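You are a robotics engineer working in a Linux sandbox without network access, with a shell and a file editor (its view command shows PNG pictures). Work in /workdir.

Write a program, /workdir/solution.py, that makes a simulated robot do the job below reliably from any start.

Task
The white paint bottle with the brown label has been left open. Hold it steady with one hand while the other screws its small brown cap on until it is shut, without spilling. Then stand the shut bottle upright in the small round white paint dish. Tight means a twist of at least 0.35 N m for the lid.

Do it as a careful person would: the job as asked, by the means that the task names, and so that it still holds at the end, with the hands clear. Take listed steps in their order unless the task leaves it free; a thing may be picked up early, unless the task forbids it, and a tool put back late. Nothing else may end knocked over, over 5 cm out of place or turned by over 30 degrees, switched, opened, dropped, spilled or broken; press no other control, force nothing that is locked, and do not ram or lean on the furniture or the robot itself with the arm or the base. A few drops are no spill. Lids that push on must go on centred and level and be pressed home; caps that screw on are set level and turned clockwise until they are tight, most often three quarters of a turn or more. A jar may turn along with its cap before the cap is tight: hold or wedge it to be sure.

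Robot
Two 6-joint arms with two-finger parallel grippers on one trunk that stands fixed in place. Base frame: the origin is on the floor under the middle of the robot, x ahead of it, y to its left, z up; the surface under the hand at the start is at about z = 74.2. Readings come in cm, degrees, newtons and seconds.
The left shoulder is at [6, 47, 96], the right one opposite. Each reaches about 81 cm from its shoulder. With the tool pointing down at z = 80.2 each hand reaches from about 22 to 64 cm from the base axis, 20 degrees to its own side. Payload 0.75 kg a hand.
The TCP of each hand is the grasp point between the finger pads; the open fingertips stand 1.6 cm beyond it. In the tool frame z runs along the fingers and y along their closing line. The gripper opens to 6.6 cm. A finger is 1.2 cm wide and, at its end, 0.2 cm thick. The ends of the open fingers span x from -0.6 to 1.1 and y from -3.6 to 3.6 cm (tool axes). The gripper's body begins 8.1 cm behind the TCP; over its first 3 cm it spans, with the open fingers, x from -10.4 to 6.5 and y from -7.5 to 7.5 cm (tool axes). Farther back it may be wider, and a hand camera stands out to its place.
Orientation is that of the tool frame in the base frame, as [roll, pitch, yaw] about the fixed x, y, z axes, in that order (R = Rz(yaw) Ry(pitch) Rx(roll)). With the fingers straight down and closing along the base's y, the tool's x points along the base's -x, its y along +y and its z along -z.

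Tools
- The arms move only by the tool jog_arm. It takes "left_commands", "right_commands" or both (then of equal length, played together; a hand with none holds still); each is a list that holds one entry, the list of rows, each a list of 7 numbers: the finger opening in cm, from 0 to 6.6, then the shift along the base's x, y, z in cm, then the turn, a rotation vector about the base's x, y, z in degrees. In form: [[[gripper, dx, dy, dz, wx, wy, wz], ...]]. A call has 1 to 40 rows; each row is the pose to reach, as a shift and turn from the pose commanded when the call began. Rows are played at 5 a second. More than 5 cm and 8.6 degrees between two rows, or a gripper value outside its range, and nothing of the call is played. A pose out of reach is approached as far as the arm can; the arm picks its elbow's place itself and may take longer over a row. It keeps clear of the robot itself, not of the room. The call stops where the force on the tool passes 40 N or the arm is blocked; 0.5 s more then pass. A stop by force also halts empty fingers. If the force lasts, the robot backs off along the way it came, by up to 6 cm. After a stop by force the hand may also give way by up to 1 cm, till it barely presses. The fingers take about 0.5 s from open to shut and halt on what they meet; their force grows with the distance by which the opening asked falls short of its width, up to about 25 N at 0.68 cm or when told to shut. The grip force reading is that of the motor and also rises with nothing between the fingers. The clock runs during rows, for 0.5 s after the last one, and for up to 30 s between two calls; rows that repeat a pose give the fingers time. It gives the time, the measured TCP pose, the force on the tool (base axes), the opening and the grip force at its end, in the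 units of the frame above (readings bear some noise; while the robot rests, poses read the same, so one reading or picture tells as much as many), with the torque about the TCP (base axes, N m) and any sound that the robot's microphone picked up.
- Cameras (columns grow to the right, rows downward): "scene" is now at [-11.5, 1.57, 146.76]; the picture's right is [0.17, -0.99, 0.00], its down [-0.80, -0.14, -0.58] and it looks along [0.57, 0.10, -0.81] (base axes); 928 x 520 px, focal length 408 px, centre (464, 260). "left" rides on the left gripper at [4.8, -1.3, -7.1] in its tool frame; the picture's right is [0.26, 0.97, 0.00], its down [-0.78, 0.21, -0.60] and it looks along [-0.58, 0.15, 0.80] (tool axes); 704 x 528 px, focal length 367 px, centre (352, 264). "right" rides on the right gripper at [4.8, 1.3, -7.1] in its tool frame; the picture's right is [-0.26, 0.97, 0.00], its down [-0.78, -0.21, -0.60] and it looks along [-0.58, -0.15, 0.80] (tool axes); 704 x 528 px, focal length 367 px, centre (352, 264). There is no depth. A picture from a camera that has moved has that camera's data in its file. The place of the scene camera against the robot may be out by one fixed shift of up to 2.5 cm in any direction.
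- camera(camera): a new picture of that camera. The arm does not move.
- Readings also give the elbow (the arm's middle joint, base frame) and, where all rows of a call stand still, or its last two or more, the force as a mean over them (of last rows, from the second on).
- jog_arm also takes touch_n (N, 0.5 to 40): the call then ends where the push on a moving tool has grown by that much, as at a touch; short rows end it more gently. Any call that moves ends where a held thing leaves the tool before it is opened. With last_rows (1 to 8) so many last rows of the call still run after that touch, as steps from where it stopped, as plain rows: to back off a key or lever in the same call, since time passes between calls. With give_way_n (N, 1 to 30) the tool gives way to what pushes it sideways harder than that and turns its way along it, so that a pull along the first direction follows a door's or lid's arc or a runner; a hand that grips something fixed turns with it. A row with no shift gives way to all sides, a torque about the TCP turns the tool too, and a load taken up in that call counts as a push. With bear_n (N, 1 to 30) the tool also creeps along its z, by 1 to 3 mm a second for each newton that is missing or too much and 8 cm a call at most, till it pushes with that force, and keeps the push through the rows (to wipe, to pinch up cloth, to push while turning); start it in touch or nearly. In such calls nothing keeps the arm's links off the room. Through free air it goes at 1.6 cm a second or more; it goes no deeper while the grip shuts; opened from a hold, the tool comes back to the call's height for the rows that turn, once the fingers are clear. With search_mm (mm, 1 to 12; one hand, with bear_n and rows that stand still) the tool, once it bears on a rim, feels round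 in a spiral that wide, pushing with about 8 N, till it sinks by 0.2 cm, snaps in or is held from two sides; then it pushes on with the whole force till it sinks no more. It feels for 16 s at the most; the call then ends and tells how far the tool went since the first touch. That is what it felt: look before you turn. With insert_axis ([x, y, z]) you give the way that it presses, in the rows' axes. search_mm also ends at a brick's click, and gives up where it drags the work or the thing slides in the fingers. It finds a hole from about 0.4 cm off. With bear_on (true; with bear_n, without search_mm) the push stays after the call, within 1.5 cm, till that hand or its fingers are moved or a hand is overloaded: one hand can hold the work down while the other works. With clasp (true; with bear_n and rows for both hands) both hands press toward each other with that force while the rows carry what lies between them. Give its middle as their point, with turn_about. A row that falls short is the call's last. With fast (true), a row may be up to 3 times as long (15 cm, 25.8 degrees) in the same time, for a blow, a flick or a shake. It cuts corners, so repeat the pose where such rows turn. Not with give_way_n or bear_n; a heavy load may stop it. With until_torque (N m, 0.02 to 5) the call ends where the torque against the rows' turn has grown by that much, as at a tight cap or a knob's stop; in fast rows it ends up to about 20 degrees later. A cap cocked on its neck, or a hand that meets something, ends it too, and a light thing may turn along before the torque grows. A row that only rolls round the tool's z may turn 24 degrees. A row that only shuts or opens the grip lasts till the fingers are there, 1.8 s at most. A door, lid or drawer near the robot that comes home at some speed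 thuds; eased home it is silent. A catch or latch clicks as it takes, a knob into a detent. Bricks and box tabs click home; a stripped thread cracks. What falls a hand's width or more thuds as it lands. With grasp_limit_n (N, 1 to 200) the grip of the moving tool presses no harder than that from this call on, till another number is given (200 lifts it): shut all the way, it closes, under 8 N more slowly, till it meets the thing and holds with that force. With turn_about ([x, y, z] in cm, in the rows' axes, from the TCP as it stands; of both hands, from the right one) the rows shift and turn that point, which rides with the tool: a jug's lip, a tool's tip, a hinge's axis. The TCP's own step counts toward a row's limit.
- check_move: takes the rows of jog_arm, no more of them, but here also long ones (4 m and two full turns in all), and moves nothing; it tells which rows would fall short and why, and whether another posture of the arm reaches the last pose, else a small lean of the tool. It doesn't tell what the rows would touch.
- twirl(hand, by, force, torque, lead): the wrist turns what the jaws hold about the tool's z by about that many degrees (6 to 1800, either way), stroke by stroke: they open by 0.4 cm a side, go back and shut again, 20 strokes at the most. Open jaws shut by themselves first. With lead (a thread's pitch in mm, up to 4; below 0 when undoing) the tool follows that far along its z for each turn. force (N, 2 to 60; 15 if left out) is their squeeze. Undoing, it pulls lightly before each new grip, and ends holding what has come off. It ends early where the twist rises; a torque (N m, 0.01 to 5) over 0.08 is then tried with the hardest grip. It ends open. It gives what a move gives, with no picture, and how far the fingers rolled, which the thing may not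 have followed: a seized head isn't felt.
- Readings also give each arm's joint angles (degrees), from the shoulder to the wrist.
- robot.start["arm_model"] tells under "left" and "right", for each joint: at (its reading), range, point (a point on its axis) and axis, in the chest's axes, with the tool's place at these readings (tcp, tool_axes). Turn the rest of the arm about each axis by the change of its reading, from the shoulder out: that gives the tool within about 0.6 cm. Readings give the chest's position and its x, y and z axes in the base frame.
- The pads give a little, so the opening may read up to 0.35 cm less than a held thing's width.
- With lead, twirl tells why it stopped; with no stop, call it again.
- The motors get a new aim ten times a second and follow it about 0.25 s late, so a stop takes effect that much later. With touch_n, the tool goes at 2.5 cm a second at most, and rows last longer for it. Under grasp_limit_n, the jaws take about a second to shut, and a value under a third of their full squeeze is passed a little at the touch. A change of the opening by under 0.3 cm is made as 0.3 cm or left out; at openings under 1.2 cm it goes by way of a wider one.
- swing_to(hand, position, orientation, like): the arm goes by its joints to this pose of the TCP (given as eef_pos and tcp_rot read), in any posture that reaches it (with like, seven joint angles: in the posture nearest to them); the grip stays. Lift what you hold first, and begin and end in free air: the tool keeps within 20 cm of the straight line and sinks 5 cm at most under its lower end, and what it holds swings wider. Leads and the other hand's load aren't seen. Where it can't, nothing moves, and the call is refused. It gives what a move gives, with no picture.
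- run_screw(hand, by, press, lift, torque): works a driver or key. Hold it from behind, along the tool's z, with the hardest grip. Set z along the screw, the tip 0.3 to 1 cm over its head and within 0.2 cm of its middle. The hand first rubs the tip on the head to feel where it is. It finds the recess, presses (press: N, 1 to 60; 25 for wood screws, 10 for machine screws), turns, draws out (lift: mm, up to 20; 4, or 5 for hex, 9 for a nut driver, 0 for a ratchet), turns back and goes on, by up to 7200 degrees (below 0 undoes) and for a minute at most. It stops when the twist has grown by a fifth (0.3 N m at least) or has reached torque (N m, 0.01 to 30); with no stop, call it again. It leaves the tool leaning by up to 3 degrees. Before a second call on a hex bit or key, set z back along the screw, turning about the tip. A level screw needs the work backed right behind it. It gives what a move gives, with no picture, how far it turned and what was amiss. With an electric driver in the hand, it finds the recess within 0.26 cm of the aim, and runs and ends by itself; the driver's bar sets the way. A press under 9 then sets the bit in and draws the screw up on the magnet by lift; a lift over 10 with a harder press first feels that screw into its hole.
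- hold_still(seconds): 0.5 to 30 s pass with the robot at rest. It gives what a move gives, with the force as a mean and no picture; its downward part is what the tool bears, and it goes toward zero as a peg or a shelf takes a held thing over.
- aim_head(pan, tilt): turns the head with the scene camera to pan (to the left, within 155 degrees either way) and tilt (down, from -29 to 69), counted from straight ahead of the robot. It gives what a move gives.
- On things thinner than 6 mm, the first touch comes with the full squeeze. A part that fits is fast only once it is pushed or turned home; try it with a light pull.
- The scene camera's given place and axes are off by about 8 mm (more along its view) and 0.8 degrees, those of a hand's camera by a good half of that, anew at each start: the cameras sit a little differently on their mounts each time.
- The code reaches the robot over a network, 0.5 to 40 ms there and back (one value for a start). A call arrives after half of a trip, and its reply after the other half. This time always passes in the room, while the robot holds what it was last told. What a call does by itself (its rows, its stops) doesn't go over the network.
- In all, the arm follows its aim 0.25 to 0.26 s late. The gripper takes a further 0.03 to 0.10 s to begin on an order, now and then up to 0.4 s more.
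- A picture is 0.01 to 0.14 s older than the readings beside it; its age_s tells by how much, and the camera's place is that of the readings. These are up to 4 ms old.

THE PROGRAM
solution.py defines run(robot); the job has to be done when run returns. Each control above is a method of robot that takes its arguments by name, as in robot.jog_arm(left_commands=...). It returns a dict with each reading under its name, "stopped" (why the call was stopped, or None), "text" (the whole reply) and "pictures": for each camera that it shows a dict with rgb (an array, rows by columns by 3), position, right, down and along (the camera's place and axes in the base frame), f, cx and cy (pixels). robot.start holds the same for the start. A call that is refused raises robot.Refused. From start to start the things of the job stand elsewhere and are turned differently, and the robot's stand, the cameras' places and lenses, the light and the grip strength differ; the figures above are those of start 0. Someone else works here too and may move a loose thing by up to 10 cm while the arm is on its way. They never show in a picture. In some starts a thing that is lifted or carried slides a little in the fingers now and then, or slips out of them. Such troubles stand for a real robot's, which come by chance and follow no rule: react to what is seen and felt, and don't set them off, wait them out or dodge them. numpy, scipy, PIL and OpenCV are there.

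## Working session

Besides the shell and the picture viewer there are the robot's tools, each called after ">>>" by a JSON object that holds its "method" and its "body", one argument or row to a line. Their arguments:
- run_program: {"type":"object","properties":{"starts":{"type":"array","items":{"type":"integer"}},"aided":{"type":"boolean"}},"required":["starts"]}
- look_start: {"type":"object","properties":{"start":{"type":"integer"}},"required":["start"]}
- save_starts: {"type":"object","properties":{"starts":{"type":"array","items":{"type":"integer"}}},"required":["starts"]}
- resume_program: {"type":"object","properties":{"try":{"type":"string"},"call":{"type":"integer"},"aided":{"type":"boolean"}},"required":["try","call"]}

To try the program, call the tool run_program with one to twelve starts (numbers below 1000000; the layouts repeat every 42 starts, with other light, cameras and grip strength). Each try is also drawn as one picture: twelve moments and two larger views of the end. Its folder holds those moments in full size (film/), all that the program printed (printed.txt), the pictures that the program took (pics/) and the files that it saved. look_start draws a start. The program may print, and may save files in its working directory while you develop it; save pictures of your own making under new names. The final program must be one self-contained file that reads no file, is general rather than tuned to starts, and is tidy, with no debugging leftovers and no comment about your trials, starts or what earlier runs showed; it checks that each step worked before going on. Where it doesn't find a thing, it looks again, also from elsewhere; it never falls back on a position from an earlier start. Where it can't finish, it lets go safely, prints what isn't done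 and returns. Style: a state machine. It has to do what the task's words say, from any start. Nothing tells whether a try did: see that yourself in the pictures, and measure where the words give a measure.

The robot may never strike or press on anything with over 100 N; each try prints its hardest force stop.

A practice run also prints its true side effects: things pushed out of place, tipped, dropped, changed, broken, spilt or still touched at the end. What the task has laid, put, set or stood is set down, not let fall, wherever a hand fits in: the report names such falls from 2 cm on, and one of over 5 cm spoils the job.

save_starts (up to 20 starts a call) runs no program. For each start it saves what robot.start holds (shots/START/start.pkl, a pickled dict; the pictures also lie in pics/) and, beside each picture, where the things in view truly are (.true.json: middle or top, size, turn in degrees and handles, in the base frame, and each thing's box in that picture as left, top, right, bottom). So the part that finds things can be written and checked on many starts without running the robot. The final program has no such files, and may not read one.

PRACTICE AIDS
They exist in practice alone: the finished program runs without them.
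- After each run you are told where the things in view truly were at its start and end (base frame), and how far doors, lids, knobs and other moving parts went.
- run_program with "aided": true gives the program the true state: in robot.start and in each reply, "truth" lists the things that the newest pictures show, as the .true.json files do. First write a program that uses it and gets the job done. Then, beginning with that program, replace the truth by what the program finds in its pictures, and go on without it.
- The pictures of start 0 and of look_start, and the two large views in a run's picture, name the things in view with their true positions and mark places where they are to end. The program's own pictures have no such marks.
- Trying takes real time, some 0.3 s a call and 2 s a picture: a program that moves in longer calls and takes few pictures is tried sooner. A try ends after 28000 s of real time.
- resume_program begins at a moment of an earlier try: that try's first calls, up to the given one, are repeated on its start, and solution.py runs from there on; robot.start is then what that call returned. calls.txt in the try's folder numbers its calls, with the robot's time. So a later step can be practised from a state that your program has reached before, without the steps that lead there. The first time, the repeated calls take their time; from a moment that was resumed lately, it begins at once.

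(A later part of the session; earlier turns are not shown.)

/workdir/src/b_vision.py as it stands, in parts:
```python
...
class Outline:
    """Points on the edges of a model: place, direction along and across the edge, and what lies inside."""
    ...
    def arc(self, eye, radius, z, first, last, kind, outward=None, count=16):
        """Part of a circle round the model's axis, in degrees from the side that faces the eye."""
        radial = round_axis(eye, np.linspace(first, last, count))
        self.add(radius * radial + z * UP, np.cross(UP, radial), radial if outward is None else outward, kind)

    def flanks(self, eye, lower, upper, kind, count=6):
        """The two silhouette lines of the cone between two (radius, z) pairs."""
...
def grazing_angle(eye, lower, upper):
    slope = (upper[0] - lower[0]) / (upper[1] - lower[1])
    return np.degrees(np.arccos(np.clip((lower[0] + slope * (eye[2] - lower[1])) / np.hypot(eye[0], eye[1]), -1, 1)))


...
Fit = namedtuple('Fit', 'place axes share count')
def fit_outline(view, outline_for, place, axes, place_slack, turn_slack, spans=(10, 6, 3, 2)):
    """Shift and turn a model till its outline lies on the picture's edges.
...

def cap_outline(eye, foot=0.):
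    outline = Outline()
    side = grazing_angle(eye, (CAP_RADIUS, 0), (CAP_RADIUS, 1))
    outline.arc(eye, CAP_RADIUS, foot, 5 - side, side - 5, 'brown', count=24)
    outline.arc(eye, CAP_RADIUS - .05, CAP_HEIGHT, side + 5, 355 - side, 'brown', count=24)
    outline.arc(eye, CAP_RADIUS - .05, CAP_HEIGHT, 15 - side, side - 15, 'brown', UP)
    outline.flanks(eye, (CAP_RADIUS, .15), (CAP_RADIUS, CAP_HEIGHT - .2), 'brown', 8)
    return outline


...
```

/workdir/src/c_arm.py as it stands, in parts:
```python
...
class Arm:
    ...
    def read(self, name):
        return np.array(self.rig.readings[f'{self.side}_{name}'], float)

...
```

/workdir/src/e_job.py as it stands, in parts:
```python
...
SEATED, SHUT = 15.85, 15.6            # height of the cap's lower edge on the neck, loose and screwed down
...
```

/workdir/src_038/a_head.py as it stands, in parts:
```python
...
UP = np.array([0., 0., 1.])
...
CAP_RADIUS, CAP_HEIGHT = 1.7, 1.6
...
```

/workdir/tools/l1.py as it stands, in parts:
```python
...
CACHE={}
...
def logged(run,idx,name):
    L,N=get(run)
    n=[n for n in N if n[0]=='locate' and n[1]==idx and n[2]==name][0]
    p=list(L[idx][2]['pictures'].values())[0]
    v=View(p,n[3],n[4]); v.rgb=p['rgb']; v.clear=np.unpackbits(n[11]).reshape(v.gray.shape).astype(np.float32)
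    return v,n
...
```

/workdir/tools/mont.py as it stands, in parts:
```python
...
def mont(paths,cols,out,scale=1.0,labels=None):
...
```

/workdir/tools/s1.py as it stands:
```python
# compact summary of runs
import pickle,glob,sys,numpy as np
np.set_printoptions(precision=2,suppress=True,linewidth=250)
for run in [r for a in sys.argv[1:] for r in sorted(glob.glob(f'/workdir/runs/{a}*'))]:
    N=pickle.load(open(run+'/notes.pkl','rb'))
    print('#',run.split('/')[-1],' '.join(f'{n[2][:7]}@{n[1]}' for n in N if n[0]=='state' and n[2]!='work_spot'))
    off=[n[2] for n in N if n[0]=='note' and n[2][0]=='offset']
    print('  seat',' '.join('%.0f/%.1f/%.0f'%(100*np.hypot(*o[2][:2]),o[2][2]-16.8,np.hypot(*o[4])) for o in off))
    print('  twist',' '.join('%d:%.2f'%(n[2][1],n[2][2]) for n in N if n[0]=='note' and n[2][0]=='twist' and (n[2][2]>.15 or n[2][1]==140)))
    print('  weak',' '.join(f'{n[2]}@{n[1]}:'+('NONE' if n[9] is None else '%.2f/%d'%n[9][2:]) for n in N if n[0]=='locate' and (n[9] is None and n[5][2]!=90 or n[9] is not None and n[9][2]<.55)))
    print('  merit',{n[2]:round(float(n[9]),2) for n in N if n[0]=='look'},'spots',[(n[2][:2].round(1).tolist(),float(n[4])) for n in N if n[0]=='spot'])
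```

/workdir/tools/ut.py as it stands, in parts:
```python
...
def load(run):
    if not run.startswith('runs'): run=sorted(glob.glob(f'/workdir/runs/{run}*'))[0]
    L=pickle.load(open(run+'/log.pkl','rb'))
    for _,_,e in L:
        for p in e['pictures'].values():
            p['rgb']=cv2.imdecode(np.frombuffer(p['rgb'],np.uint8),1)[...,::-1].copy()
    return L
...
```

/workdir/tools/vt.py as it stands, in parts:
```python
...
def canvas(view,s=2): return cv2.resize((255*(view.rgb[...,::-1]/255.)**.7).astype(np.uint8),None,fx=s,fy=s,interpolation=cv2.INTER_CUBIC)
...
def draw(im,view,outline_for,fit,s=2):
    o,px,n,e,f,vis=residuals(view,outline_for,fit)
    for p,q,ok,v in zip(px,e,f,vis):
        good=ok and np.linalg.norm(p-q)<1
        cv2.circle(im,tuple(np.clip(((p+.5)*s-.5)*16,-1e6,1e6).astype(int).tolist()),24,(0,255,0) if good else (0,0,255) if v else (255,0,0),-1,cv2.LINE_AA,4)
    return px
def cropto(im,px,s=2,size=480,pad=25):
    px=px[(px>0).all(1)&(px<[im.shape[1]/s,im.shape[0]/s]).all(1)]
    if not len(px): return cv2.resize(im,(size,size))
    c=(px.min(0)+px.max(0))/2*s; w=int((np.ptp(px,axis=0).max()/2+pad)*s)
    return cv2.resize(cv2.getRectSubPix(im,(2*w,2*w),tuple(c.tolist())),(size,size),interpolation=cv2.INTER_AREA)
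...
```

>>> {"method": "run_program", "body": {
  "starts": [34,35,39,215,56,220,221,222,223,224,225,226],
  "aided": true
}}

```text
start 34: the program ran to its end; ended at 314 s after 170 calls; force stops 0; side effects: none; picture: runs/039_start34/film.png
truly, at the start (base frame, cm): sepia wash bottle middle [45.8, 12.4, 82.6], turned 147.0 degrees; paint dish middle [39.2, 1.3, 75.4], turned 149.0 degrees; flatbed scanner scan button middle [44.0, -22.8, 83.5], slid to -0.0 (shut 0.0, open 0.2); lid middle [58.0, 12.7, 75.0], turned -45.0 degrees; scanner lid middle [71.3, -24.7, 85.0], turned to -0.0 degrees (shut 0.0, open 80.0)
truly, at the end (base frame, cm): sepia wash bottle middle [38.9, 1.4, 83.0], turned 123.0 degrees; paint dish middle [39.2, 1.3, 75.4], turned 149.0 degrees; flatbed scanner scan button middle [44.0, -22.8, 83.5], slid to -0.0 (shut 0.0, open 0.2); lid middle [38.9, 1.4, 91.0], turned -5.0 degrees
truly, parts that move: flatbed scanner scan button slides from 0 (shut) to 2 (open) mm: -0 at the start, -0 to -0 on the way, -0 at the end; scanner lid turns from 0 (shut) to 80 (open) degrees: -0 at the start, -0 to -0 on the way, -0 at the end

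start 35: the program ran to its end; ended at 407 s after 236 calls; force stops 0; side effects: none; picture: runs/039_start35/film.png
truly, at the start (base frame, cm): sepia wash bottle middle [44.3, -19.4, 82.6], turned -72.0 degrees; paint dish middle [30.6, -14.6, 75.4], turned -2.0 degrees; flatbed scanner scan button middle [47.5, -26.3, 83.5], slid to -0.0 (shut 0.0, open 0.2); lid middle [61.5, 9.2, 75.0], turned -45.0 degrees
truly, at the end (base frame, cm): sepia wash bottle middle [30.6, -14.5, 83.0], turned -53.0 degrees; paint dish middle [30.6, -14.6, 75.4], turned -2.0 degrees; lid middle [30.6, -14.5, 91.0], turned 34.0 degrees; flatbed scanner scan button middle [47.5, -26.3, 83.5], slid to -0.0 (shut 0.0, open 0.2)
truly, parts that move: flatbed scanner scan button slides from 0 (shut) to 2 (open) mm: -0 at the start, -0 to -0 on the way, -0 at the end; scanner lid turns from 0 (shut) to 80 (open) degrees: -0 at the start, -0 to -0 on the way, -0 at the end
bring_bottle: the bottle slides in the fingers

start 39: the program ran to its end; ended at 312 s after 180 calls; force stops 0; side effects: none; picture: runs/039_start39/film.png
truly, at the start (base frame, cm): sepia wash bottle middle [54.4, -3.3, 82.6], turned 36.0 degrees; paint dish middle [26.4, -12.7, 75.4], turned 25.0 degrees; flatbed scanner scan button middle [40.4, -26.3, 83.5], slid to -0.0 (shut 0.0, open 0.2); scanner lid middle [67.8, -28.2, 85.0], turned to -0.0 degrees (shut 0.0, open 80.0); lid middle [54.4, 9.2, 75.0], turned -45.0 degrees
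truly, at the end (base frame, cm): sepia wash bottle middle [26.6, -12.4, 83.0], turned 28.0 degrees; paint dish middle [26.4, -12.7, 75.4], turned 24.0 degrees; lid middle [26.6, -12.4, 91.0], turned 43.0 degrees; flatbed scanner scan button middle [40.4, -26.3, 83.5], slid to -0.0 (shut 0.0, open 0.2)
truly, parts that move: flatbed scanner scan button slides from 0 (shut) to 2 (open) mm: -0 at the start, -0 to -0 on the way, -0 at the end; scanner lid turns from 0 (shut) to 80 (open) degrees: -0 at the start, -0 to -0 on the way, -0 at the end

start 215: the program ran to its end; ended at 309 s after 176 calls; force stops 0; side effects: none; picture: runs/039_start215/film.png
truly, at the start (base frame, cm): sepia wash bottle middle [52.7, 2.1, 82.6], turned 53.0 degrees; paint dish middle [24.5, -8.1, 75.4], turned -92.0 degrees; flatbed scanner scan button middle [26.3, -33.4, 83.5], slid to -0.0 (shut 0.0, open 0.2); lid middle [40.3, 2.1, 75.0], turned -45.0 degrees; scanner lid middle [53.7, -35.3, 85.0], turned to -0.0 degrees (shut 0.0, open 80.0)
truly, at the end (base frame, cm): sepia wash bottle middle [24.5, -7.6, 83.0], turned 48.0 degrees; paint dish middle [24.5, -8.1, 75.4], turned -92.0 degrees; flatbed scanner scan button middle [26.3, -33.4, 83.5], slid to -0.0 (shut 0.0, open 0.2); lid middle [24.5, -7.6, 91.0], turned 52.0 degrees; scanner lid middle [53.7, -35.3, 85.0], turned to -0.0 degrees (shut 0.0, open 80.0)
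truly, parts that move: flatbed scanner scan button slides from 0 (shut) to 2 (open) mm: -0 at the start, -0 to -0 on the way, -0 at the end; scanner lid turns from 0 (shut) to 80 (open) degrees: -0 at the start, -0 to -0 on the way, -0 at the end; printer paper drawer slides from 0 (shut) to 306 (open) mm: 0 at the start, 0 to 0 on the way, 0 at the end; printer power switch turns from -7 (shut) to 7 (open) degrees: 7 at the start, 7 to 7 on the way, 7 at the end; printer print button slides from 0 (shut) to 2 (open) mm: -0 at the start, -0 to -0 on the way, -0 at the end

start 56: the program ran to its end; ended at 406 s after 229 calls; force stops 0; side effects: none; picture: runs/039_start56/film.png
truly, at the start (base frame, cm): sepia wash bottle middle [44.2, -4.7, 82.6], turned -83.0 degrees; paint dish middle [36.5, -18.0, 75.4], turned -100.0 degrees; flatbed scanner scan button middle [36.9, -29.8, 83.5], slid to -0.0 (shut 0.0, open 0.2); lid middle [50.9, 5.7, 75.0], turned -45.0 degrees; scanner lid middle [64.3, -31.7, 85.0], turned to -0.0 degrees (shut 0.0, open 80.0)
truly, at the end (base frame, cm): sepia wash bottle middle [36.3, -17.8, 83.0], turned -81.0 degrees; paint dish middle [36.5, -18.0, 75.4], turned -100.0 degrees; lid middle [36.3, -17.8, 91.0], turned -107.0 degrees; flatbed scanner scan button middle [36.9, -29.8, 83.5], slid to -0.0 (shut 0.0, open 0.2); scanner lid middle [64.3, -31.7, 85.0], turned to -0.0 degrees (shut 0.0, open 80.0)
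truly, parts that move: flatbed scanner scan button slides from 0 (shut) to 2 (open) mm: -0 at the start, -0 to -0 on the way, -0 at the end; scanner lid turns from 0 (shut) to 80 (open) degrees: -0 at the start, -0 to -0 on the way, -0 at the end
bring_bottle: the bottle slides in the fingers
stand_in_dish: the bottle slides in the fingers

start 220: the program ran to its end; ended at 324 s after 186 calls; force stops 0; side effects: none; picture: runs/039_start220/film.png
truly, at the start (base frame, cm): sepia wash bottle middle [49.1, 13.9, 82.6], turned -38.0 degrees; paint dish middle [39.3, -7.2, 75.4], turned -51.0 degrees; flatbed scanner scan button middle [44.0, -22.8, 83.5], slid to -0.0 (shut 0.0, open 0.2); scanner lid middle [71.4, -24.6, 85.0], turned to -0.0 degrees (shut 0.0, open 80.0)
truly, at the end (base frame, cm): sepia wash bottle middle [39.3, -7.1, 83.0], turned -83.0 degrees; paint dish middle [39.3, -7.2, 75.4], turned -51.0 degrees; flatbed scanner scan button middle [44.0, -22.8, 83.5], slid to -0.0 (shut 0.0, open 0.2); lid middle [39.3, -7.1, 91.0], turned 5.0 degrees
truly, parts that move: flatbed scanner scan button slides from 0 (shut) to 2 (open) mm: -0 at the start, -0 to -0 on the way, -0 at the end; scanner lid turns from 0 (shut) to 80 (open) degrees: -0 at the start, -0 to -0 on the way, -0 at the end

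start 221: the program ran to its end; ended at 292 s after 168 calls; force stops 0; side effects: none; picture: runs/039_start221/film.png
truly, at the start (base frame, cm): sepia wash bottle middle [37.7, 0.2, 82.6], turned -97.0 degrees; paint dish middle [32.9, -15.9, 75.4], turned -65.0 degrees; flatbed scanner scan button middle [36.9, -29.8, 83.5], slid to -0.0 (shut 0.0, open 0.2); lid middle [50.9, 5.7, 75.0], turned -45.0 degrees; scanner lid middle [64.3, -31.7, 85.0], turned to -0.0 degrees (shut 0.0, open 80.0)
truly, at the end (base frame, cm): sepia wash bottle middle [32.9, -15.7, 83.0], turned -107.0 degrees; paint dish middle [32.9, -15.9, 75.4], turned -65.0 degrees; lid middle [32.9, -15.7, 91.0], turned 31.0 degrees; flatbed scanner scan button middle [36.9, -29.8, 83.5], slid to -0.0 (shut 0.0, open 0.2); scanner lid middle [64.3, -31.7, 85.0], turned to -0.0 degrees (shut 0.0, open 80.0)
truly, parts that move: flatbed scanner scan button slides from 0 (shut) to 2 (open) mm: -0 at the start, -0 to -0 on the way, -0 at the end; scanner lid turns from 0 (shut) to 80 (open) degrees: -0 at the start, -0 to -0 on the way, -0 at the end

start 222: the program ran to its end; ended at 312 s after 178 calls; force stops 0; side effects: none; picture: runs/039_start222/film.png
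truly, at the start (base frame, cm): sepia wash bottle middle [53.2, 5.4, 82.6], turned 144.0 degrees; paint dish middle [35.6, 0.4, 75.4], turned 52.0 degrees; flatbed scanner scan button middle [44.0, -22.8, 83.5], slid to -0.0 (shut 0.0, open 0.2); lid middle [58.0, 12.7, 75.0], turned -45.0 degrees; scanner lid middle [71.3, -24.7, 85.0], turned to -0.0 degrees (shut 0.0, open 80.0)
truly, at the end (base frame, cm): sepia wash bottle middle [35.6, 0.4, 83.0], turned 141.0 degrees; paint dish middle [35.6, 0.4, 75.4], turned 52.0 degrees; flatbed scanner scan button middle [44.0, -22.8, 83.5], slid to -0.0 (shut 0.0, open 0.2); lid middle [35.6, 0.4, 91.0], turned 39.0 degrees
truly, parts that move: flatbed scanner scan button slides from 0 (shut) to 2 (open) mm: -0 at the start, -0 to -0 on the way, -0 at the end; scanner lid turns from 0 (shut) to 80 (open) degrees: -0 at the start, -0 to -0 on the way, -0 at the end

start 223: the program ran to its end; ended at 322 s after 184 calls; force stops 0; side effects: none; picture: runs/039_start223/film.png
truly, at the start (base frame, cm): sepia wash bottle middle [45.4, 10.6, 82.6], turned 121.0 degrees; paint dish middle [35.2, -11.3, 75.4], turned -166.0 degrees; flatbed scanner scan button middle [40.4, -26.3, 83.5], slid to -0.0 (shut 0.0, open 0.2); lid middle [54.4, 9.2, 75.0], turned -45.0 degrees; scanner lid middle [67.8, -28.2, 85.0], turned to -0.0 degrees (shut 0.0, open 80.0)
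truly, at the end (base frame, cm): sepia wash bottle middle [35.3, -11.1, 83.0], turned 98.0 degrees; paint dish middle [35.2, -11.3, 75.4], turned -166.0 degrees; lid middle [35.3, -11.1, 91.0], turned 18.0 degrees; flatbed scanner scan button middle [40.4, -26.3, 83.5], slid to -0.0 (shut 0.0, open 0.2)
truly, parts that move: flatbed scanner scan button slides from 0 (shut) to 2 (open) mm: -0 at the start, -0 to -0 on the way, -0 at the end; scanner lid turns from 0 (shut) to 80 (open) degrees: -0 at the start, -0 to -0 on the way, -0 at the end

start 224: the program ran to its end; ended at 321 s after 181 calls; force stops 0; side effects: none; picture: runs/039_start224/film.png
truly, at the start (base frame, cm): sepia wash bottle middle [44.2, -4.7, 82.6], turned -83.0 degrees; paint dish middle [36.5, -18.0, 75.4], turned -100.0 degrees; flatbed scanner scan button middle [36.9, -29.8, 83.5], slid to -0.0 (shut 0.0, open 0.2); lid middle [50.9, 5.7, 75.0], turned -45.0 degrees; scanner lid middle [64.3, -31.7, 85.0], turned to -0.0 degrees (shut 0.0, open 80.0)
truly, at the end (base frame, cm): sepia wash bottle middle [36.5, -17.7, 83.0], turned -89.0 degrees; paint dish middle [36.5, -18.0, 75.4], turned -100.0 degrees; lid middle [36.5, -17.7, 91.0], turned 34.0 degrees; flatbed scanner scan button middle [36.9, -29.8, 83.5], slid to -0.0 (shut 0.0, open 0.2); scanner lid middle [64.3, -31.7, 85.0], turned to -0.0 degrees (shut 0.0, open 80.0)
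truly, parts that move: flatbed scanner scan button slides from 0 (shut) to 2 (open) mm: -0 at the start, -0 to -0 on the way, -0 at the end; scanner lid turns from 0 (shut) to 80 (open) degrees: -0 at the start, -0 to -0 on the way, -0 at the end

start 225: the program ran to its end; ended at 290 s after 159 calls; force stops 0; side effects: none; picture: runs/039_start225/film.png
truly, at the start (base frame, cm): sepia wash bottle middle [50.5, -4.9, 82.6], turned -145.0 degrees; paint dish middle [31.1, -5.8, 75.4], turned -41.0 degrees; flatbed scanner scan button middle [40.4, -26.3, 83.5], slid to -0.0 (shut 0.0, open 0.2); lid middle [54.4, 9.2, 75.0], turned -45.0 degrees; scanner lid middle [67.8, -28.2, 85.0], turned to -0.0 degrees (shut 0.0, open 80.0)
truly, at the end (base frame, cm): sepia wash bottle middle [31.3, -5.5, 83.0], turned -141.0 degrees; paint dish middle [31.1, -5.8, 75.4], turned -41.0 degrees; flatbed scanner scan button middle [40.4, -26.3, 83.5], slid to -0.0 (shut 0.0, open 0.2); lid middle [31.3, -5.5, 91.0], turned 45.0 degrees
truly, parts that move: flatbed scanner scan button slides from 0 (shut) to 2 (open) mm: -0 at the start, -0 to -0 on the way, -0 at the end; scanner lid turns from 0 (shut) to 80 (open) degrees: -0 at the start, -0 to -0 on the way, -0 at the end

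start 226: the program ran to its end; ended at 353 s after 213 calls; force stops 0; side effects: none; picture: runs/039_start226/film.png
truly, at the start (base frame, cm): sepia wash bottle middle [64.2, 13.7, 82.6], turned -178.0 degrees; paint dish middle [33.5, -5.1, 75.4], turned -79.0 degrees; flatbed scanner scan button middle [40.4, -26.3, 83.5], slid to -0.0 (shut 0.0, open 0.2); lid middle [54.4, 9.2, 75.0], turned -45.0 degrees
truly, at the end (base frame, cm): sepia wash bottle middle [33.3, -4.9, 83.0], turned 168.0 degrees; paint dish middle [33.5, -5.1, 75.4], turned -79.0 degrees; flatbed scanner scan button middle [40.4, -26.3, 83.5], slid to -0.0 (shut 0.0, open 0.2); lid middle [33.3, -4.9, 91.0], turned 46.0 degrees; scanner lid middle [67.8, -28.2, 85.0], turned to -0.0 degrees (shut 0.0, open 80.0)
truly, parts that move: flatbed scanner scan button slides from 0 (shut) to 2 (open) mm: -0 at the start, -0 to -0 on the way, -0 at the end; scanner lid turns from 0 (shut) to 80 (open) degrees: -0 at the start, -0 to -0 on the way, -0 at the end; printer paper drawer slides from 0 (shut) to 306 (open) mm: 0 at the start, 0 to 0 on the way, 0 at the end
```

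```bash
cd /workdir/tools && python3 s1.py 039; python3 - <<'EOF'
import pickle,glob,numpy as np,collections
c=collections.Counter()
for r in sorted(glob.glob('/workdir/runs/03[6-9]*')):
    L=pickle.load(open(r+'/log.pkl','rb'))
    for i,(n,kw,e) in enumerate(L):
        for k in e:
            if 'sound' in k or 'hear' in k:
                if e[k]: print(r[-14:],i,n,k,e[k])
        c.update(e.keys())
print(c)
EOF
```

```text
# 039_start215 survey@0 bring_b@9 fetch_c@35 set_cap@46 hold_bo@85 screw_c@96 stand_i@137 finish@175
  seat 134/2.1/1 11/0.8/1 5/0.4/0 5/-0.4/1 15/-0.8/1
  twist 140:0.12 120:0.51 126:0.61 132:0.67
  weak cap@9:NONE dish@162:NONE
  merit {'left': 0.97, 'right': 0.97} spots [([34.0, -11.5], 1.0)]
# 039_start220 survey@0 bring_b@15 fetch_c@41 set_cap@51 hold_bo@91 screw_c@102 stand_i@144 finish@185
  seat 229/2.4/0 7/0.7/0 12/0.5/0 4/0.4/0 4/0.4/0 3/-0.4/1 19/-0.9/1
  twist 140:0.08 120:0.57 126:0.69
  weak cap@9:NONE cap@9:NONE cap@11:NONE bottle@171:0.45/29 bottle@176:0.41/26 bottle@185:0.55/35
  merit {'left': 0.92, 'right': 0.95} spots [([32.0, -0.5], 1.0)]
# 039_start221 survey@0 bring_b@9 fetch_c@30 set_cap@42 hold_bo@75 screw_c@86 stand_i@121 finish@167
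  seat 94/2.1/0 5/0.9/0 4/0.3/1 6/-0.5/1 11/-1.0/1
  twist 140:0.04 120:0.54 126:0.65
  weak cap@9:NONE bottle@158:0.52/33
  merit {'left': 0.95, 'right': 0.95} spots [([35.5, -3.0], 1.0)]
# 039_start222 survey@0 bring_b@9 fetch_c@34 set_cap@44 hold_bo@91 screw_c@102 stand_i@140 finish@177
  seat 167/2.3/2 13/0.8/0 7/0.6/0 2/0.4/0 6/-0.4/1 2/-0.8/2
  twist 140:0.08 120:0.48 126:0.61 132:0.71
  weak cap@9:NONE
  merit {'left': 0.92, 'right': 0.96} spots [([42.5, -8.5], 1.0)]
# 039_start223 survey@0 bring_b@15 fetch_c@40 set_cap@51 hold_bo@90 screw_c@101 stand_i@147 finish@183
  seat 147/2.2/0 13/0.9/0 4/0.4/1 6/-0.5/3 11/-1.1/3
  twist 140:0.12 120:0.56 126:0.40 132:0.77
  weak cap@9:NONE cap@9:NONE cap@11:NONE
  merit {'left': 0.93, 'right': 0.94} spots [([33.0, -1.0], 1.0)]
# 039_start224 survey@0 bring_b@9 fetch_c@31 set_cap@43 hold_bo@82 screw_c@93 stand_i@130 finish@180
  seat 186/2.6/3 11/1.1/0 2/0.4/0 10/-0.6/1 12/-0.9/0
  twist 140:0.06 120:0.50 126:0.68
  weak cap@9:NONE
  merit {'left': 0.92, 'right': 0.92} spots [([39.0, -5.5], 1.0)]
# 039_start225 survey@0 bring_b@9 fetch_c@31 set_cap@41 hold_bo@74 screw_c@85 stand_i@120 finish@158
  seat 58/2.5/2 5/1.0/0 7/0.5/0 3/-0.5/1 20/-0.8/0
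  twist 140:0.08 120:0.50 126:0.65
  weak cap@9:NONE
  merit {'left': 0.96, 'right': 0.96} spots [([42.0, -8.0], 1.0)]
# 039_start226 survey@0 bring_b@9 fetch_c@39 set_cap@51 hold_bo@116 screw_c@127 stand_i@170 finish@212
  seat 226/2.3/1 6/0.9/0 1/0.6/1 4/-0.2/1 2/0.1/1 5/0.7/1 7/0.4/1 10/0.4/1 4/0.4/1 3/-0.5/2 7/-0.8/2
  twist 140:0.07 120:0.50 126:0.68
  weak cap@9:NONE
  merit {'left': 0.97, 'right': 0.99} spots [([43.0, -9.0], 2.6)]
# 039_start34 survey@0 bring_b@12 fetch_c@38 set_cap@48 hold_bo@77 screw_c@88 stand_i@127 finish@169
  seat 179/2.6/2 4/0.9/1 3/0.3/0 10/-0.3/1 9/-0.8/2
  twist 140:0.07 140:0.14 20:0.69
  weak cap@9:NONE cap@9:NONE
  merit {'left': 0.9, 'right': 0.91} spots [([32.5, -8.5], 3.3)]
# 039_start35 survey@0 bring_b@9 let_go@31 survey@37 bring_b@46 fetch_c@69 set_cap@78 hold_bo@129 screw_c@140 stand_i@188 finish@235
  seat 144/1.9/4 11/0.7/1 11/0.3/1 3/0.4/0 6/-0.3/0 9/-0.9/0
  twist 140:0.03 120:0.54 126:0.66
  weak cap@9:NONE cap@46:NONE bottle@220:0.53/34
  merit {'left': 0.92, 'right': 0.91} spots [([38.0, -6.0], 1.0), ([38.0, -6.0], 1.0)]
# 039_start39 survey@0 bring_b@9 fetch_c@35 set_cap@45 hold_bo@87 screw_c@98 stand_i@137 finish@179
  seat 154/2.3/1 8/1.0/0 4/0.3/1 9/-0.5/1 9/-0.9/0
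  twist 140:0.06 120:0.47 126:0.60 132:0.62 138:0.51 144:0.38 150:0.64
  weak cap@9:NONE bottle@170:0.53/34
  merit {'left': 0.93, 'right': 0.95} spots [([39.0, -5.5], 1.0)]
# 039_start56 survey@0 bring_b@9 let_go@24 survey@30 bring_b@39 fetch_c@39 set_cap@49 hold_bo@79 screw_c@90 stand_i@152 let_go@171 survey@178 stand_i@187 finish@228
  seat 200/2.8/1 11/1.3/1 4/0.4/0 7/-0.4/1 17/-0.8/0
  twist 140:0.05 140:0.06 120:0.52 126:0.66
  weak cap@9:NONE cap@39:NONE
  merit {'left': 0.97, 'right': 0.96} spots [([39.0, -5.5], 1.0), ([41.9, -5.3], 1.0)]
s/036_start211 142 jog_arm heard thud
s/036_start215 150 jog_arm heard thud
Counter({'stopped': 8049, 'text': 8049, 'truth': 8049, 'pictures': 8049, 'clock': 5609, 'left_eef_pos': 5609, 'left_tcp_rot': 5609, 'left_force': 5609, 'left_torque': 5609, 'left_finger_gap': 5609, 'left_grip_force': 5609, 'left_joint angles': 5609, 'left_elbow': 5609, 'right_eef_pos': 5609, 'right_tcp_rot': 5609, 'right_force': 5609, 'right_torque': 5609, 'right_finger_gap': 5609, 'right_grip_force': 5609, 'right_joint angles': 5609, 'right_elbow': 5609, 'chest position': 5609, 'chest axes': 5609, 'head pan, tilt': 5609, "right joints allow a turn about the tool's z of": 2757, "left joints allow a turn about the tool's z of": 2579, 'taken': 2440, 'left_mean force': 772, 'right_mean force': 772, 'stops so far': 167, 'arm_model': 40, 'stopped in row 13 (right hand)': 3, 'right hand out of reach, approached as far as the arm can': 2, 'heard': 2, 'stopped in row 5 (right hand)': 2, 'stopped in row 14 (right hand)': 1, 'stopped in row 27 (right hand)': 1, 'stopped in row 21 (right hand)': 1, 'stopped in row 17 (right hand)': 1, 'stopped in row 9 (right hand)': 1, 'stopped in row 8 (right hand)': 1, 'stopped in row 3 (right hand)': 1})
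```

View /workdir/runs/039_start226/film.png

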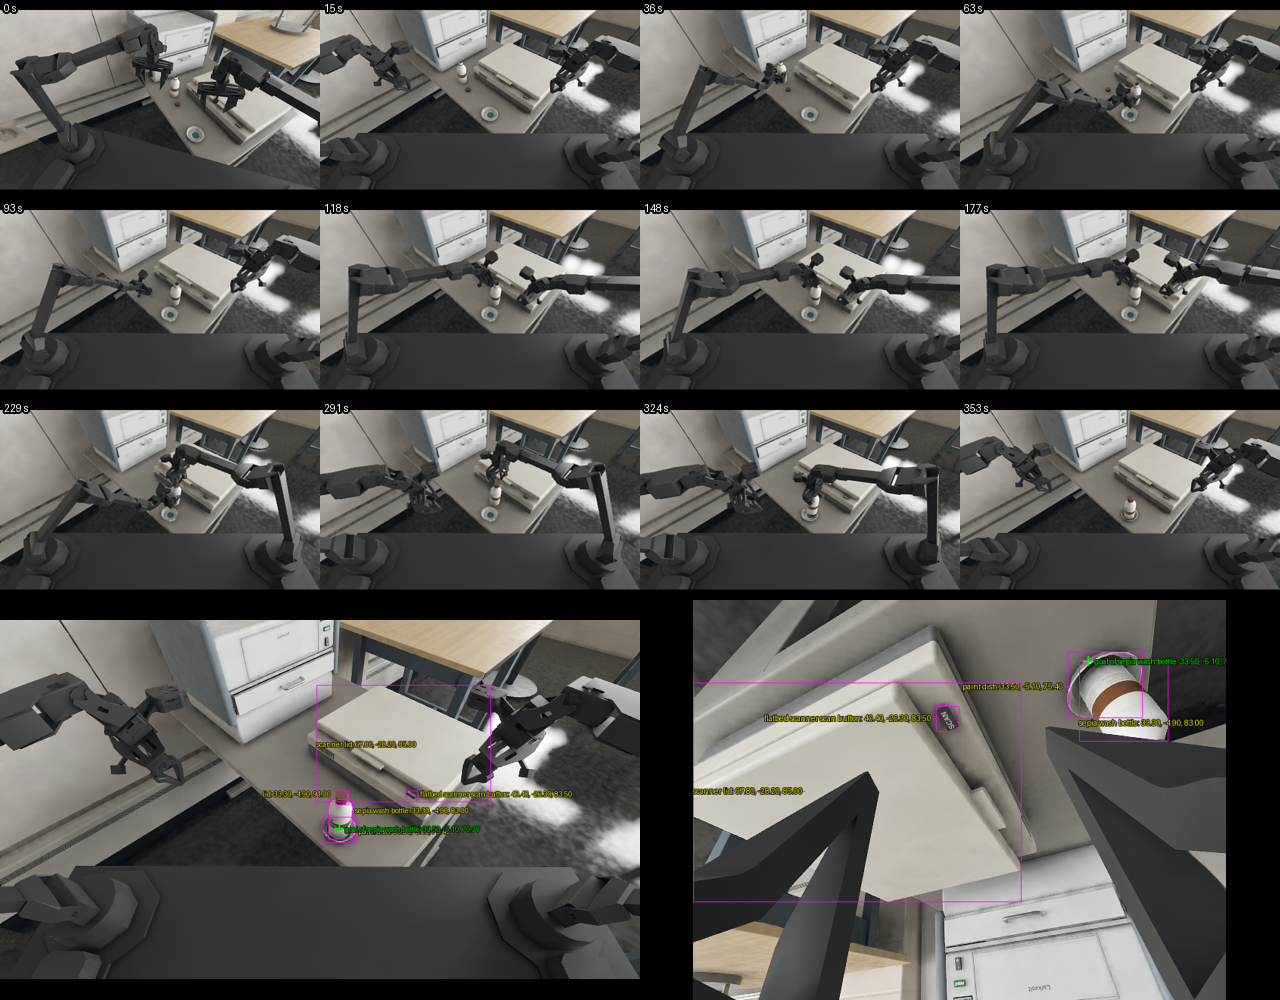

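```bash
cd /workdir && python3 - <<'EOF'
import pickle,glob,numpy as np
lo,sh=[],[]
for r in sorted(glob.glob('/workdir/runs/03[6-9]*')):
    N=pickle.load(open(r+'/notes.pkl','rb')); st=None
    for n in N:
        if n[0]=='state' and n[2]!='work_spot': st=n[2]
        if n[0]=='note' and n[2][0]=='cap height': (lo if st=='set_cap' else sh).append((round(float(n[2][1]),2),round(n[2][2] or 0,2)))
print(sorted(lo)); print(sorted(sh))
EOF
awk 'length>120 {print FILENAME": "FNR": "length}' src/*.py | wc -l; grep -n NOTE src/*.py; python3 -m pyflakes --version; python3 -m pycodestyle --version
```

```text
[(15.8, np.float64(0.57)), (15.81, np.float64(0.56)), (15.81, np.float64(0.59)), (15.81, np.float64(0.6)), (15.81, np.float64(0.65)), (15.82, np.float64(0.57)), (15.82, np.float64(0.59)), (15.82, np.float64(0.61)), (15.82, np.float64(0.61)), (15.83, np.float64(0.54)), (15.83, np.float64(0.57)), (15.83, np.float64(0.57)), (15.83, np.float64(0.6)), (15.83, np.float64(0.6)), (15.83, np.float64(0.6)), (15.83, np.float64(0.61)), (15.83, np.float64(0.62)), (15.83, np.float64(0.62)), (15.84, np.float64(0.56)), (15.84, np.float64(0.57)), (15.84, np.float64(0.61)), (15.85, np.float64(0.56)), (15.85, np.float64(0.57)), (15.85, np.float64(0.57)), (15.85, np.float64(0.59)), (15.85, np.float64(0.6)), (15.85, np.float64(0.61)), (15.85, np.float64(0.61)), (15.85, np.float64(0.62)), (15.85, np.float64(0.62)), (15.85, np.float64(0.64)), (15.86, np.float64(0.56)), (15.86, np.float64(0.56)), (15.86, np.float64(0.56)), (15.86, np.float64(0.57)), (15.87, np.float64(0.57)), (15.87, np.float64(0.59)), (15.87, np.float64(0.59)), (15.88, np.float64(0.59)), (15.9, np.float64(0.59))]
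[(15.45, np.float64(0.4)), (15.46, np.float64(0.38)), (15.58, np.float64(0.38)), (15.58, np.float64(0.45)), (15.59, np.float64(0.4)), (15.6, np.float64(0.39)), (15.6, np.float64(0.42)), (15.6, np.float64(0.44)), (15.6, np.float64(0.44)), (15.6, np.float64(0.45)), (15.6, np.float64(0.5)), (15.6, np.float64(0.52)), (15.6, np.float64(0.55)), (15.61, np.float64(0.42)), (15.61, np.float64(0.42)), (15.61, np.float64(0.44)), (15.61, np.float64(0.46)), (15.61, np.float64(0.48)), (15.61, np.float64(0.48)), (15.61, np.float64(0.49)), (15.61, np.float64(0.5)), (15.61, np.float64(0.5)), (15.61, np.float64(0.51)), (15.61, np.float64(0.52)), (15.61, np.float64(0.52)), (15.61, np.float64(0.52)), (15.61, np.float64(0.54)), (15.61, np.float64(0.55)), (15.62, np.float64(0.4)), (15.62, np.float64(0.48)), (15.62, np.float64(0.48)), (15.62, np.float64(0.5)), (15.62, np.float64(0.54)), (15.62, np.float64(0.54)), (15.62, np.float64(0.55)), (15.62, np.float64(0.55)), (15.62, np.float64(0.55)), (15.62, np.float64(0.56)), (15.62, np.float64(0.57)), (15.62, np.float64(0.59))]
26
src/e_job.py:194:            NOTE('twist', turned, twists[-1], self.left.read('torque'))
src/e_job.py:297:        NOTE('offset', cap.place - self.neck, offset, 'tilt', turn_of(cap.axes)[:2], cap.count, count)
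src/e_job.py:310:                NOTE('dish', offset, near, dish.count)
src/e_job.py:314:        NOTE('dish solved', np.linalg.lstsq(equations[:, :3], equations[:, 3], rcond=None)[0])
src/e_job.py:339:        NOTE('label', heights[3 + (steps > .4 * steps.max()).argmax()], steps.max(), view.origin, view.axes, axis)
src/e_job.py:347:        NOTE('cap height', height, cap and cap.share)
src/e_job.py:450:        NOTE('down', right.point(point) - self.bottle)
src/e_job.py:481:        NOTE('slide', self.mark, self.slide)
python3.13: No module named pyflakes
python3.13: No module named pycodestyle
```

```bash
cd /workdir/tools && cat > c9.py <<'EOF'
from l1 import *
import os
rows=[]
for r in sorted(glob.glob('/workdir/runs/03[6-9]*')):
    N=pickle.load(open(r+'/notes.pkl','rb')); st=None
    for n in N:
        if n[0]=='state' and n[2]!='work_spot': st=n[2]
        if n[0]=='note' and n[2][0]=='cap height' and st!='set_cap': rows.append((n[2][2],n[2][1],os.path.basename(r),n[1]))
rows.sort(); ims=[]; labels=[]
for share,h,run,idx in rows[:5]+rows[-1:]:
    v,n=logged(run,idx,'bottle'); b=Fit(*n[9])
    cap=fit_outline(v,mounted_cap_outline,b.place+SEATED*UP,np.eye(3),(.1,.1,.6),.01)
    im=canvas(v,3); px=draw(im,v,mounted_cap_outline,cap,3); ims.append(cropto(im,px,3)); labels.append(f'{run} {cap.share:.2f} {cap.place[2]-b.place[2]:.2f}')
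mont(ims,3,'/workdir/view/a.png',1,labels=labels)
EOF
python3 c9.py
```

```text
(no output)
```

View /workdir/view/a.png

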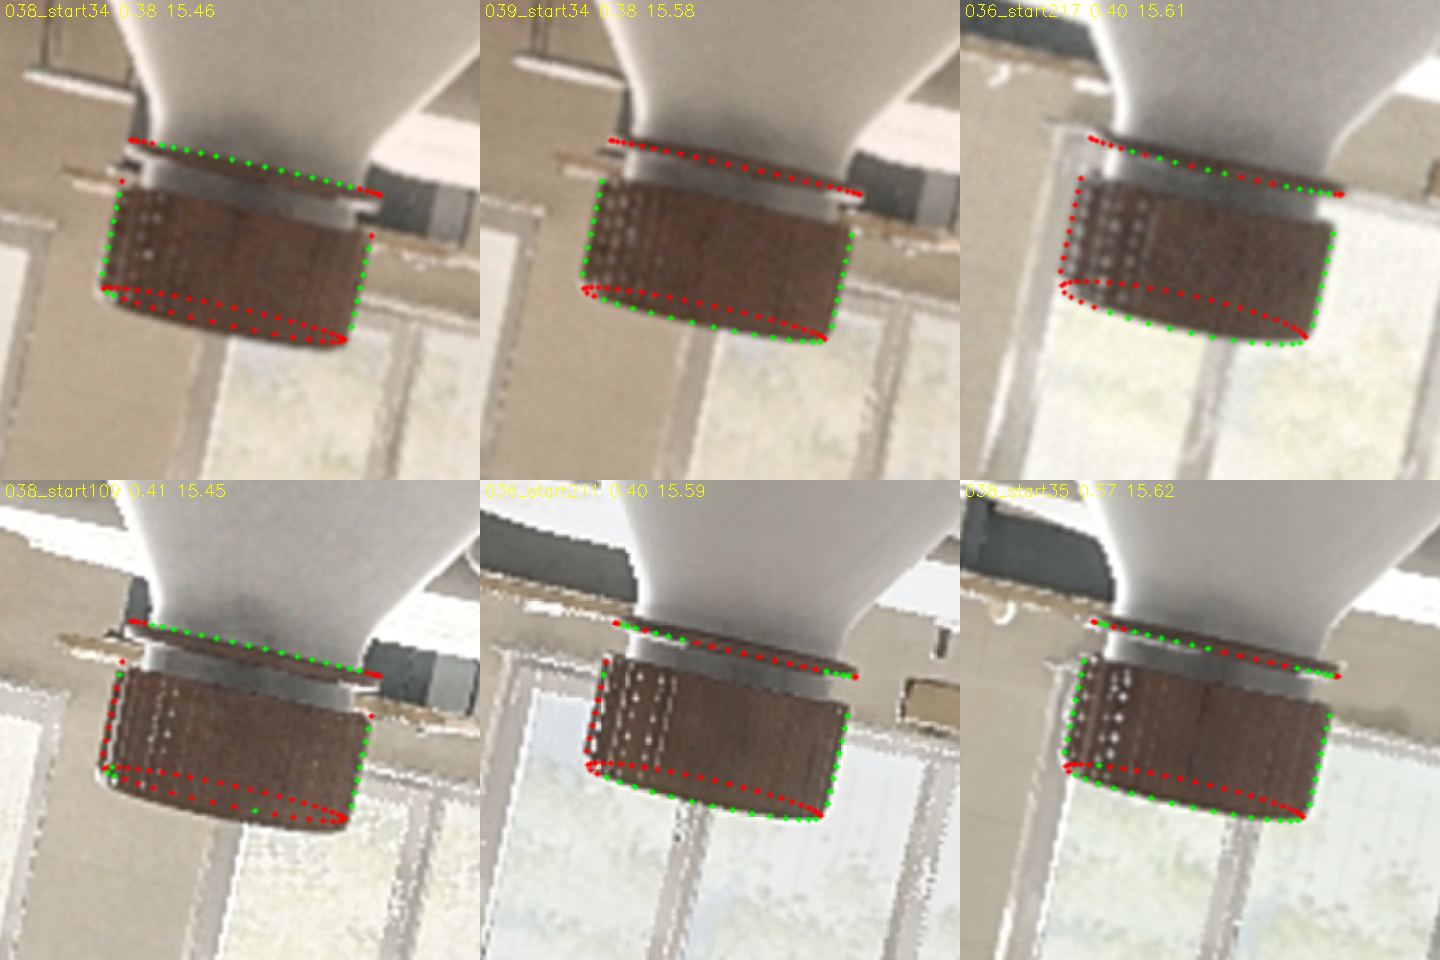

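```bash
cd /workdir/tools && cat > c10.py <<'EOF'
from l1 import *
import os
res={}
for r in sorted(glob.glob('/workdir/runs/03[6-9]*')):
    N=pickle.load(open(r+'/notes.pkl','rb')); st=None; run=os.path.basename(r); CACHE.clear()
    for n in N:
        if n[0]=='state' and n[2]!='work_spot': st=n[2]
        isneg = n[0]=='locate' and n[2]=='bottle' and st=='bring_bottle' and n[6]==12 and n[9] is not None
        if n[0]=='note' and n[2][0]=='cap height' or isneg:
            v,m=logged(run,n[1],'bottle'); b=Fit(*m[9])
            cap=fit_outline(v,cap_outline,b.place+SEATED*UP,np.eye(3),(.1,.1,.6),.01)
            res.setdefault(st,[]).append((round(float(cap.place[2]-b.place[2]),2),round(float(cap.share),2)))
for k,v in res.items(): print(k,sorted(v))
EOF
python3 c10.py
```

```text
bring_bottle [(15.22, 0.26), (15.23, 0.21), (15.25, 0.11), (15.54, 0.09), (15.62, 0.05), (15.62, 0.05), (15.63, 0.05), (15.63, 0.05), (15.7, 0.05), (15.71, 0.05), (15.78, 0.05), (15.85, 0.0), (15.85, 0.0), (15.85, 0.0), (15.85, 0.0), (15.85, 0.0), (15.85, 0.0), (15.85, 0.0), (15.85, 0.0), (15.85, 0.0), (15.85, 0.0), (15.85, 0.0), (15.85, 0.0), (15.85, 0.0), (15.85, 0.0), (15.85, 0.0), (15.85, 0.0), (15.85, 0.0), (15.85, 0.0), (15.85, 0.0), (15.85, 0.0), (15.85, 0.0), (15.85, 0.0), (15.85, 0.0), (15.85, 0.0), (15.85, 0.0), (15.85, 0.0), (15.85, 0.0), (15.89, 0.04)]
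set_cap [(15.8, 0.85), (15.81, 0.95), (15.82, 0.85), (15.82, 0.86), (15.82, 0.88), (15.83, 0.78), (15.83, 0.85), (15.83, 0.85), (15.83, 0.86), (15.83, 0.89), (15.83, 0.9), (15.83, 0.91), (15.83, 0.91), (15.84, 0.84), (15.84, 0.86), (15.84, 0.89), (15.84, 0.93), (15.85, 0.82), (15.85, 0.82), (15.85, 0.85), (15.85, 0.89), (15.85, 0.89), (15.85, 0.9), (15.85, 0.93), (15.85, 0.93), (15.86, 0.79), (15.86, 0.84), (15.86, 0.84), (15.86, 0.86), (15.86, 0.86), (15.86, 0.88), (15.86, 0.89), (15.86, 0.9), (15.87, 0.86), (15.87, 0.86), (15.87, 0.86), (15.87, 0.88), (15.88, 0.81), (15.88, 0.86), (15.89, 0.9)]
screw_cap [(15.23, 0.35), (15.55, 0.3), (15.56, 0.24), (15.56, 0.38), (15.58, 0.29), (15.58, 0.29), (15.58, 0.3), (15.58, 0.31), (15.58, 0.33), (15.58, 0.34), (15.58, 0.35), (15.58, 0.36), (15.58, 0.38), (15.58, 0.38), (15.58, 0.38), (15.58, 0.39), (15.59, 0.28), (15.59, 0.29), (15.59, 0.34), (15.59, 0.35), (15.59, 0.36), (15.59, 0.36), (15.59, 0.38), (15.6, 0.28), (15.6, 0.3), (15.6, 0.33), (15.6, 0.34), (15.6, 0.35), (15.6, 0.36), (15.6, 0.36), (15.6, 0.36), (15.6, 0.38), (15.6, 0.39), (15.6, 0.4), (15.6, 0.4), (15.61, 0.31), (15.61, 0.33), (15.61, 0.34), (15.61, 0.35), (15.61, 0.36)]
```

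```bash
cd /workdir && python3 - <<'EOF'
def sub(path, old, new):
    s = open(path).read()
    assert s.count(old) == 1, (path, old, s.count(old))
    open(path, 'w').write(s.replace(old, new))
sub('src/b_vision.py', '''def cap_outline(eye, foot=0.):
    outline = Outline()
    side = grazing_angle(eye, (CAP_RADIUS, 0), (CAP_RADIUS, 1))
    outline.arc(eye, CAP_RADIUS, foot, 5 - side, side - 5, 'brown', count=24)
    outline.arc(eye, CAP_RADIUS - .05, CAP_HEIGHT, side + 5, 355 - side, 'brown', count=24)
    outline.arc(eye, CAP_RADIUS - .05, CAP_HEIGHT, 15 - side, side - 15, 'brown', UP)
    outline.flanks(eye, (CAP_RADIUS, .15), (CAP_RADIUS, CAP_HEIGHT - .2), 'brown', 8)
    return outline
''', '''def crown_outline(eye):
    """The cap's top and sides against what lies behind it."""
    outline, side = Outline(), grazing_angle(eye, (CAP_RADIUS, 0), (CAP_RADIUS, 1))
    outline.arc(eye, CAP_RADIUS - .05, CAP_HEIGHT, side + 5, 355 - side, 'brown', count=24)
    outline.flanks(eye, (CAP_RADIUS, .15), (CAP_RADIUS, CAP_HEIGHT - .2), 'brown', 8)
    return outline


def cap_outline(eye, foot=0.):
    outline, side = crown_outline(eye), grazing_angle(eye, (CAP_RADIUS, 0), (CAP_RADIUS, 1))
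    outline.arc(eye, CAP_RADIUS, foot, 5 - side, side - 5, 'brown', count=24)
    outline.arc(eye, CAP_RADIUS - .05, CAP_HEIGHT, 15 - side, side - 15, 'brown', UP)
    return outline
''')
EOF
cd tools; sed -i 's/fit_outline(v,cap_outline/fit_outline(v,crown_outline/' c10.py; python3 c10.py
```

```text
bring_bottle [(15.85, 0.0), (15.85, 0.0), (15.85, 0.0), (15.85, 0.0), (15.85, 0.0), (15.85, 0.0), (15.85, 0.0), (15.85, 0.0), (15.85, 0.0), (15.85, 0.0), (15.85, 0.0), (15.85, 0.0), (15.85, 0.0), (15.85, 0.0), (15.85, 0.0), (15.85, 0.0), (15.85, 0.0), (15.85, 0.0), (15.85, 0.0), (15.85, 0.0), (15.85, 0.0), (15.85, 0.0), (15.85, 0.0), (15.85, 0.0), (15.85, 0.0), (15.85, 0.0), (15.85, 0.0), (15.85, 0.0), (15.85, 0.0), (15.85, 0.0), (15.85, 0.0), (15.85, 0.0), (15.85, 0.0), (15.85, 0.0), (15.85, 0.0), (15.85, 0.0), (15.85, 0.0), (15.85, 0.0), (15.85, 0.0)]
set_cap [(15.79, 0.95), (15.8, 0.97), (15.8, 1.0), (15.8, 1.0), (15.81, 0.95), (15.81, 0.97), (15.81, 1.0), (15.81, 1.0), (15.81, 1.0), (15.82, 0.9), (15.82, 0.93), (15.82, 0.95), (15.82, 0.95), (15.82, 0.97), (15.82, 1.0), (15.82, 1.0), (15.82, 1.0), (15.82, 1.0), (15.83, 0.97), (15.83, 1.0), (15.83, 1.0), (15.84, 0.95), (15.84, 0.97), (15.84, 0.97), (15.84, 1.0), (15.84, 1.0), (15.85, 0.93), (15.85, 0.95), (15.85, 0.95), (15.85, 0.95), (15.85, 0.97), (15.85, 0.97), (15.85, 0.97), (15.85, 1.0), (15.85, 1.0), (15.85, 1.0), (15.86, 0.97), (15.86, 0.97), (15.87, 0.88), (15.88, 0.97)]
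screw_cap [(15.0, 0.3), (15.01, 0.35), (15.07, 0.28), (15.09, 0.33), (15.12, 0.35), (15.13, 0.33), (15.13, 0.38), (15.13, 0.38), (15.21, 0.35), (15.24, 0.38), (15.24, 0.45), (15.26, 0.3), (15.27, 0.28), (15.3, 0.35), (15.32, 0.28), (15.32, 0.38), (15.32, 0.38), (15.33, 0.3), (15.37, 0.23), (15.4, 0.2), (15.4, 0.33), (15.43, 0.35), (15.5, 0.42), (15.52, 0.42), (15.68, 0.38), (15.85, 0.2), (15.85, 0.23), (15.85, 0.23), (15.85, 0.23), (15.85, 0.23), (15.85, 0.25), (15.85, 0.25), (15.85, 0.28), (15.85, 0.3), (15.85, 0.3), (15.85, 0.33), (15.85, 0.33), (15.85, 0.33), (15.85, 0.33), (15.85, 0.35)]
```

```bash
cd /workdir && python3 - <<'EOF'
def sub(path, old, new):
    s = open(path).read()
    assert s.count(old) == 1, (path, old, s.count(old))
    open(path, 'w').write(s.replace(old, new))
near="    outline.arc(eye, CAP_RADIUS - .05, CAP_HEIGHT, 15 - side, side - 15, 'brown', UP)\n"
far="    outline.arc(eye, CAP_RADIUS - .05, CAP_HEIGHT, side + 5, 355 - side, 'brown', count=24)\n"
sub('src/b_vision.py', near, '')
sub('src/b_vision.py', far, far+near)
sub('src/b_vision.py', '''"""The cap's top and sides against what lies behind it."""''', '''"""The cap without its lower edge."""''')
EOF
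cd tools; python3 c10.py
```

```text
bring_bottle [(15.85, 0.0), (15.85, 0.0), (15.85, 0.0), (15.85, 0.0), (15.85, 0.0), (15.85, 0.0), (15.85, 0.0), (15.85, 0.0), (15.85, 0.0), (15.85, 0.0), (15.85, 0.0), (15.85, 0.0), (15.85, 0.0), (15.85, 0.0), (15.85, 0.0), (15.85, 0.0), (15.85, 0.0), (15.85, 0.0), (15.85, 0.0), (15.85, 0.0), (15.85, 0.0), (15.85, 0.0), (15.85, 0.0), (15.85, 0.0), (15.85, 0.0), (15.85, 0.0), (15.85, 0.0), (15.85, 0.0), (15.85, 0.0), (15.85, 0.0), (15.85, 0.0), (15.85, 0.0), (15.85, 0.0), (15.85, 0.0), (15.85, 0.0), (15.85, 0.0), (15.85, 0.0), (15.85, 0.0), (15.85, 0.0)]
set_cap [(15.8, 0.79), (15.81, 0.8), (15.81, 0.8), (15.81, 0.93), (15.82, 0.79), (15.82, 0.8), (15.82, 0.8), (15.82, 0.82), (15.82, 0.89), (15.83, 0.77), (15.83, 0.84), (15.83, 0.86), (15.83, 0.86), (15.83, 0.88), (15.83, 0.88), (15.83, 0.89), (15.84, 0.79), (15.84, 0.8), (15.84, 0.8), (15.84, 0.82), (15.84, 0.84), (15.84, 0.88), (15.84, 0.88), (15.85, 0.8), (15.85, 0.84), (15.85, 0.86), (15.85, 0.88), (15.85, 0.89), (15.85, 0.89), (15.85, 0.89), (15.86, 0.8), (15.86, 0.82), (15.86, 0.82), (15.86, 0.82), (15.87, 0.79), (15.87, 0.8), (15.87, 0.82), (15.87, 0.82), (15.89, 0.77), (15.9, 0.86)]
screw_cap [(15.55, 0.43), (15.56, 0.34), (15.56, 0.54), (15.57, 0.45), (15.58, 0.41), (15.58, 0.41), (15.58, 0.43), (15.58, 0.45), (15.58, 0.46), (15.58, 0.5), (15.58, 0.52), (15.58, 0.54), (15.58, 0.54), (15.58, 0.54), (15.58, 0.54), (15.59, 0.39), (15.59, 0.5), (15.59, 0.52), (15.59, 0.52), (15.59, 0.52), (15.59, 0.54), (15.59, 0.54), (15.6, 0.39), (15.6, 0.41), (15.6, 0.43), (15.6, 0.46), (15.6, 0.48), (15.6, 0.52), (15.6, 0.52), (15.6, 0.52), (15.6, 0.54), (15.6, 0.54), (15.6, 0.54), (15.6, 0.55), (15.6, 0.57), (15.6, 0.57), (15.61, 0.43), (15.61, 0.46), (15.61, 0.46), (15.61, 0.5)]
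```

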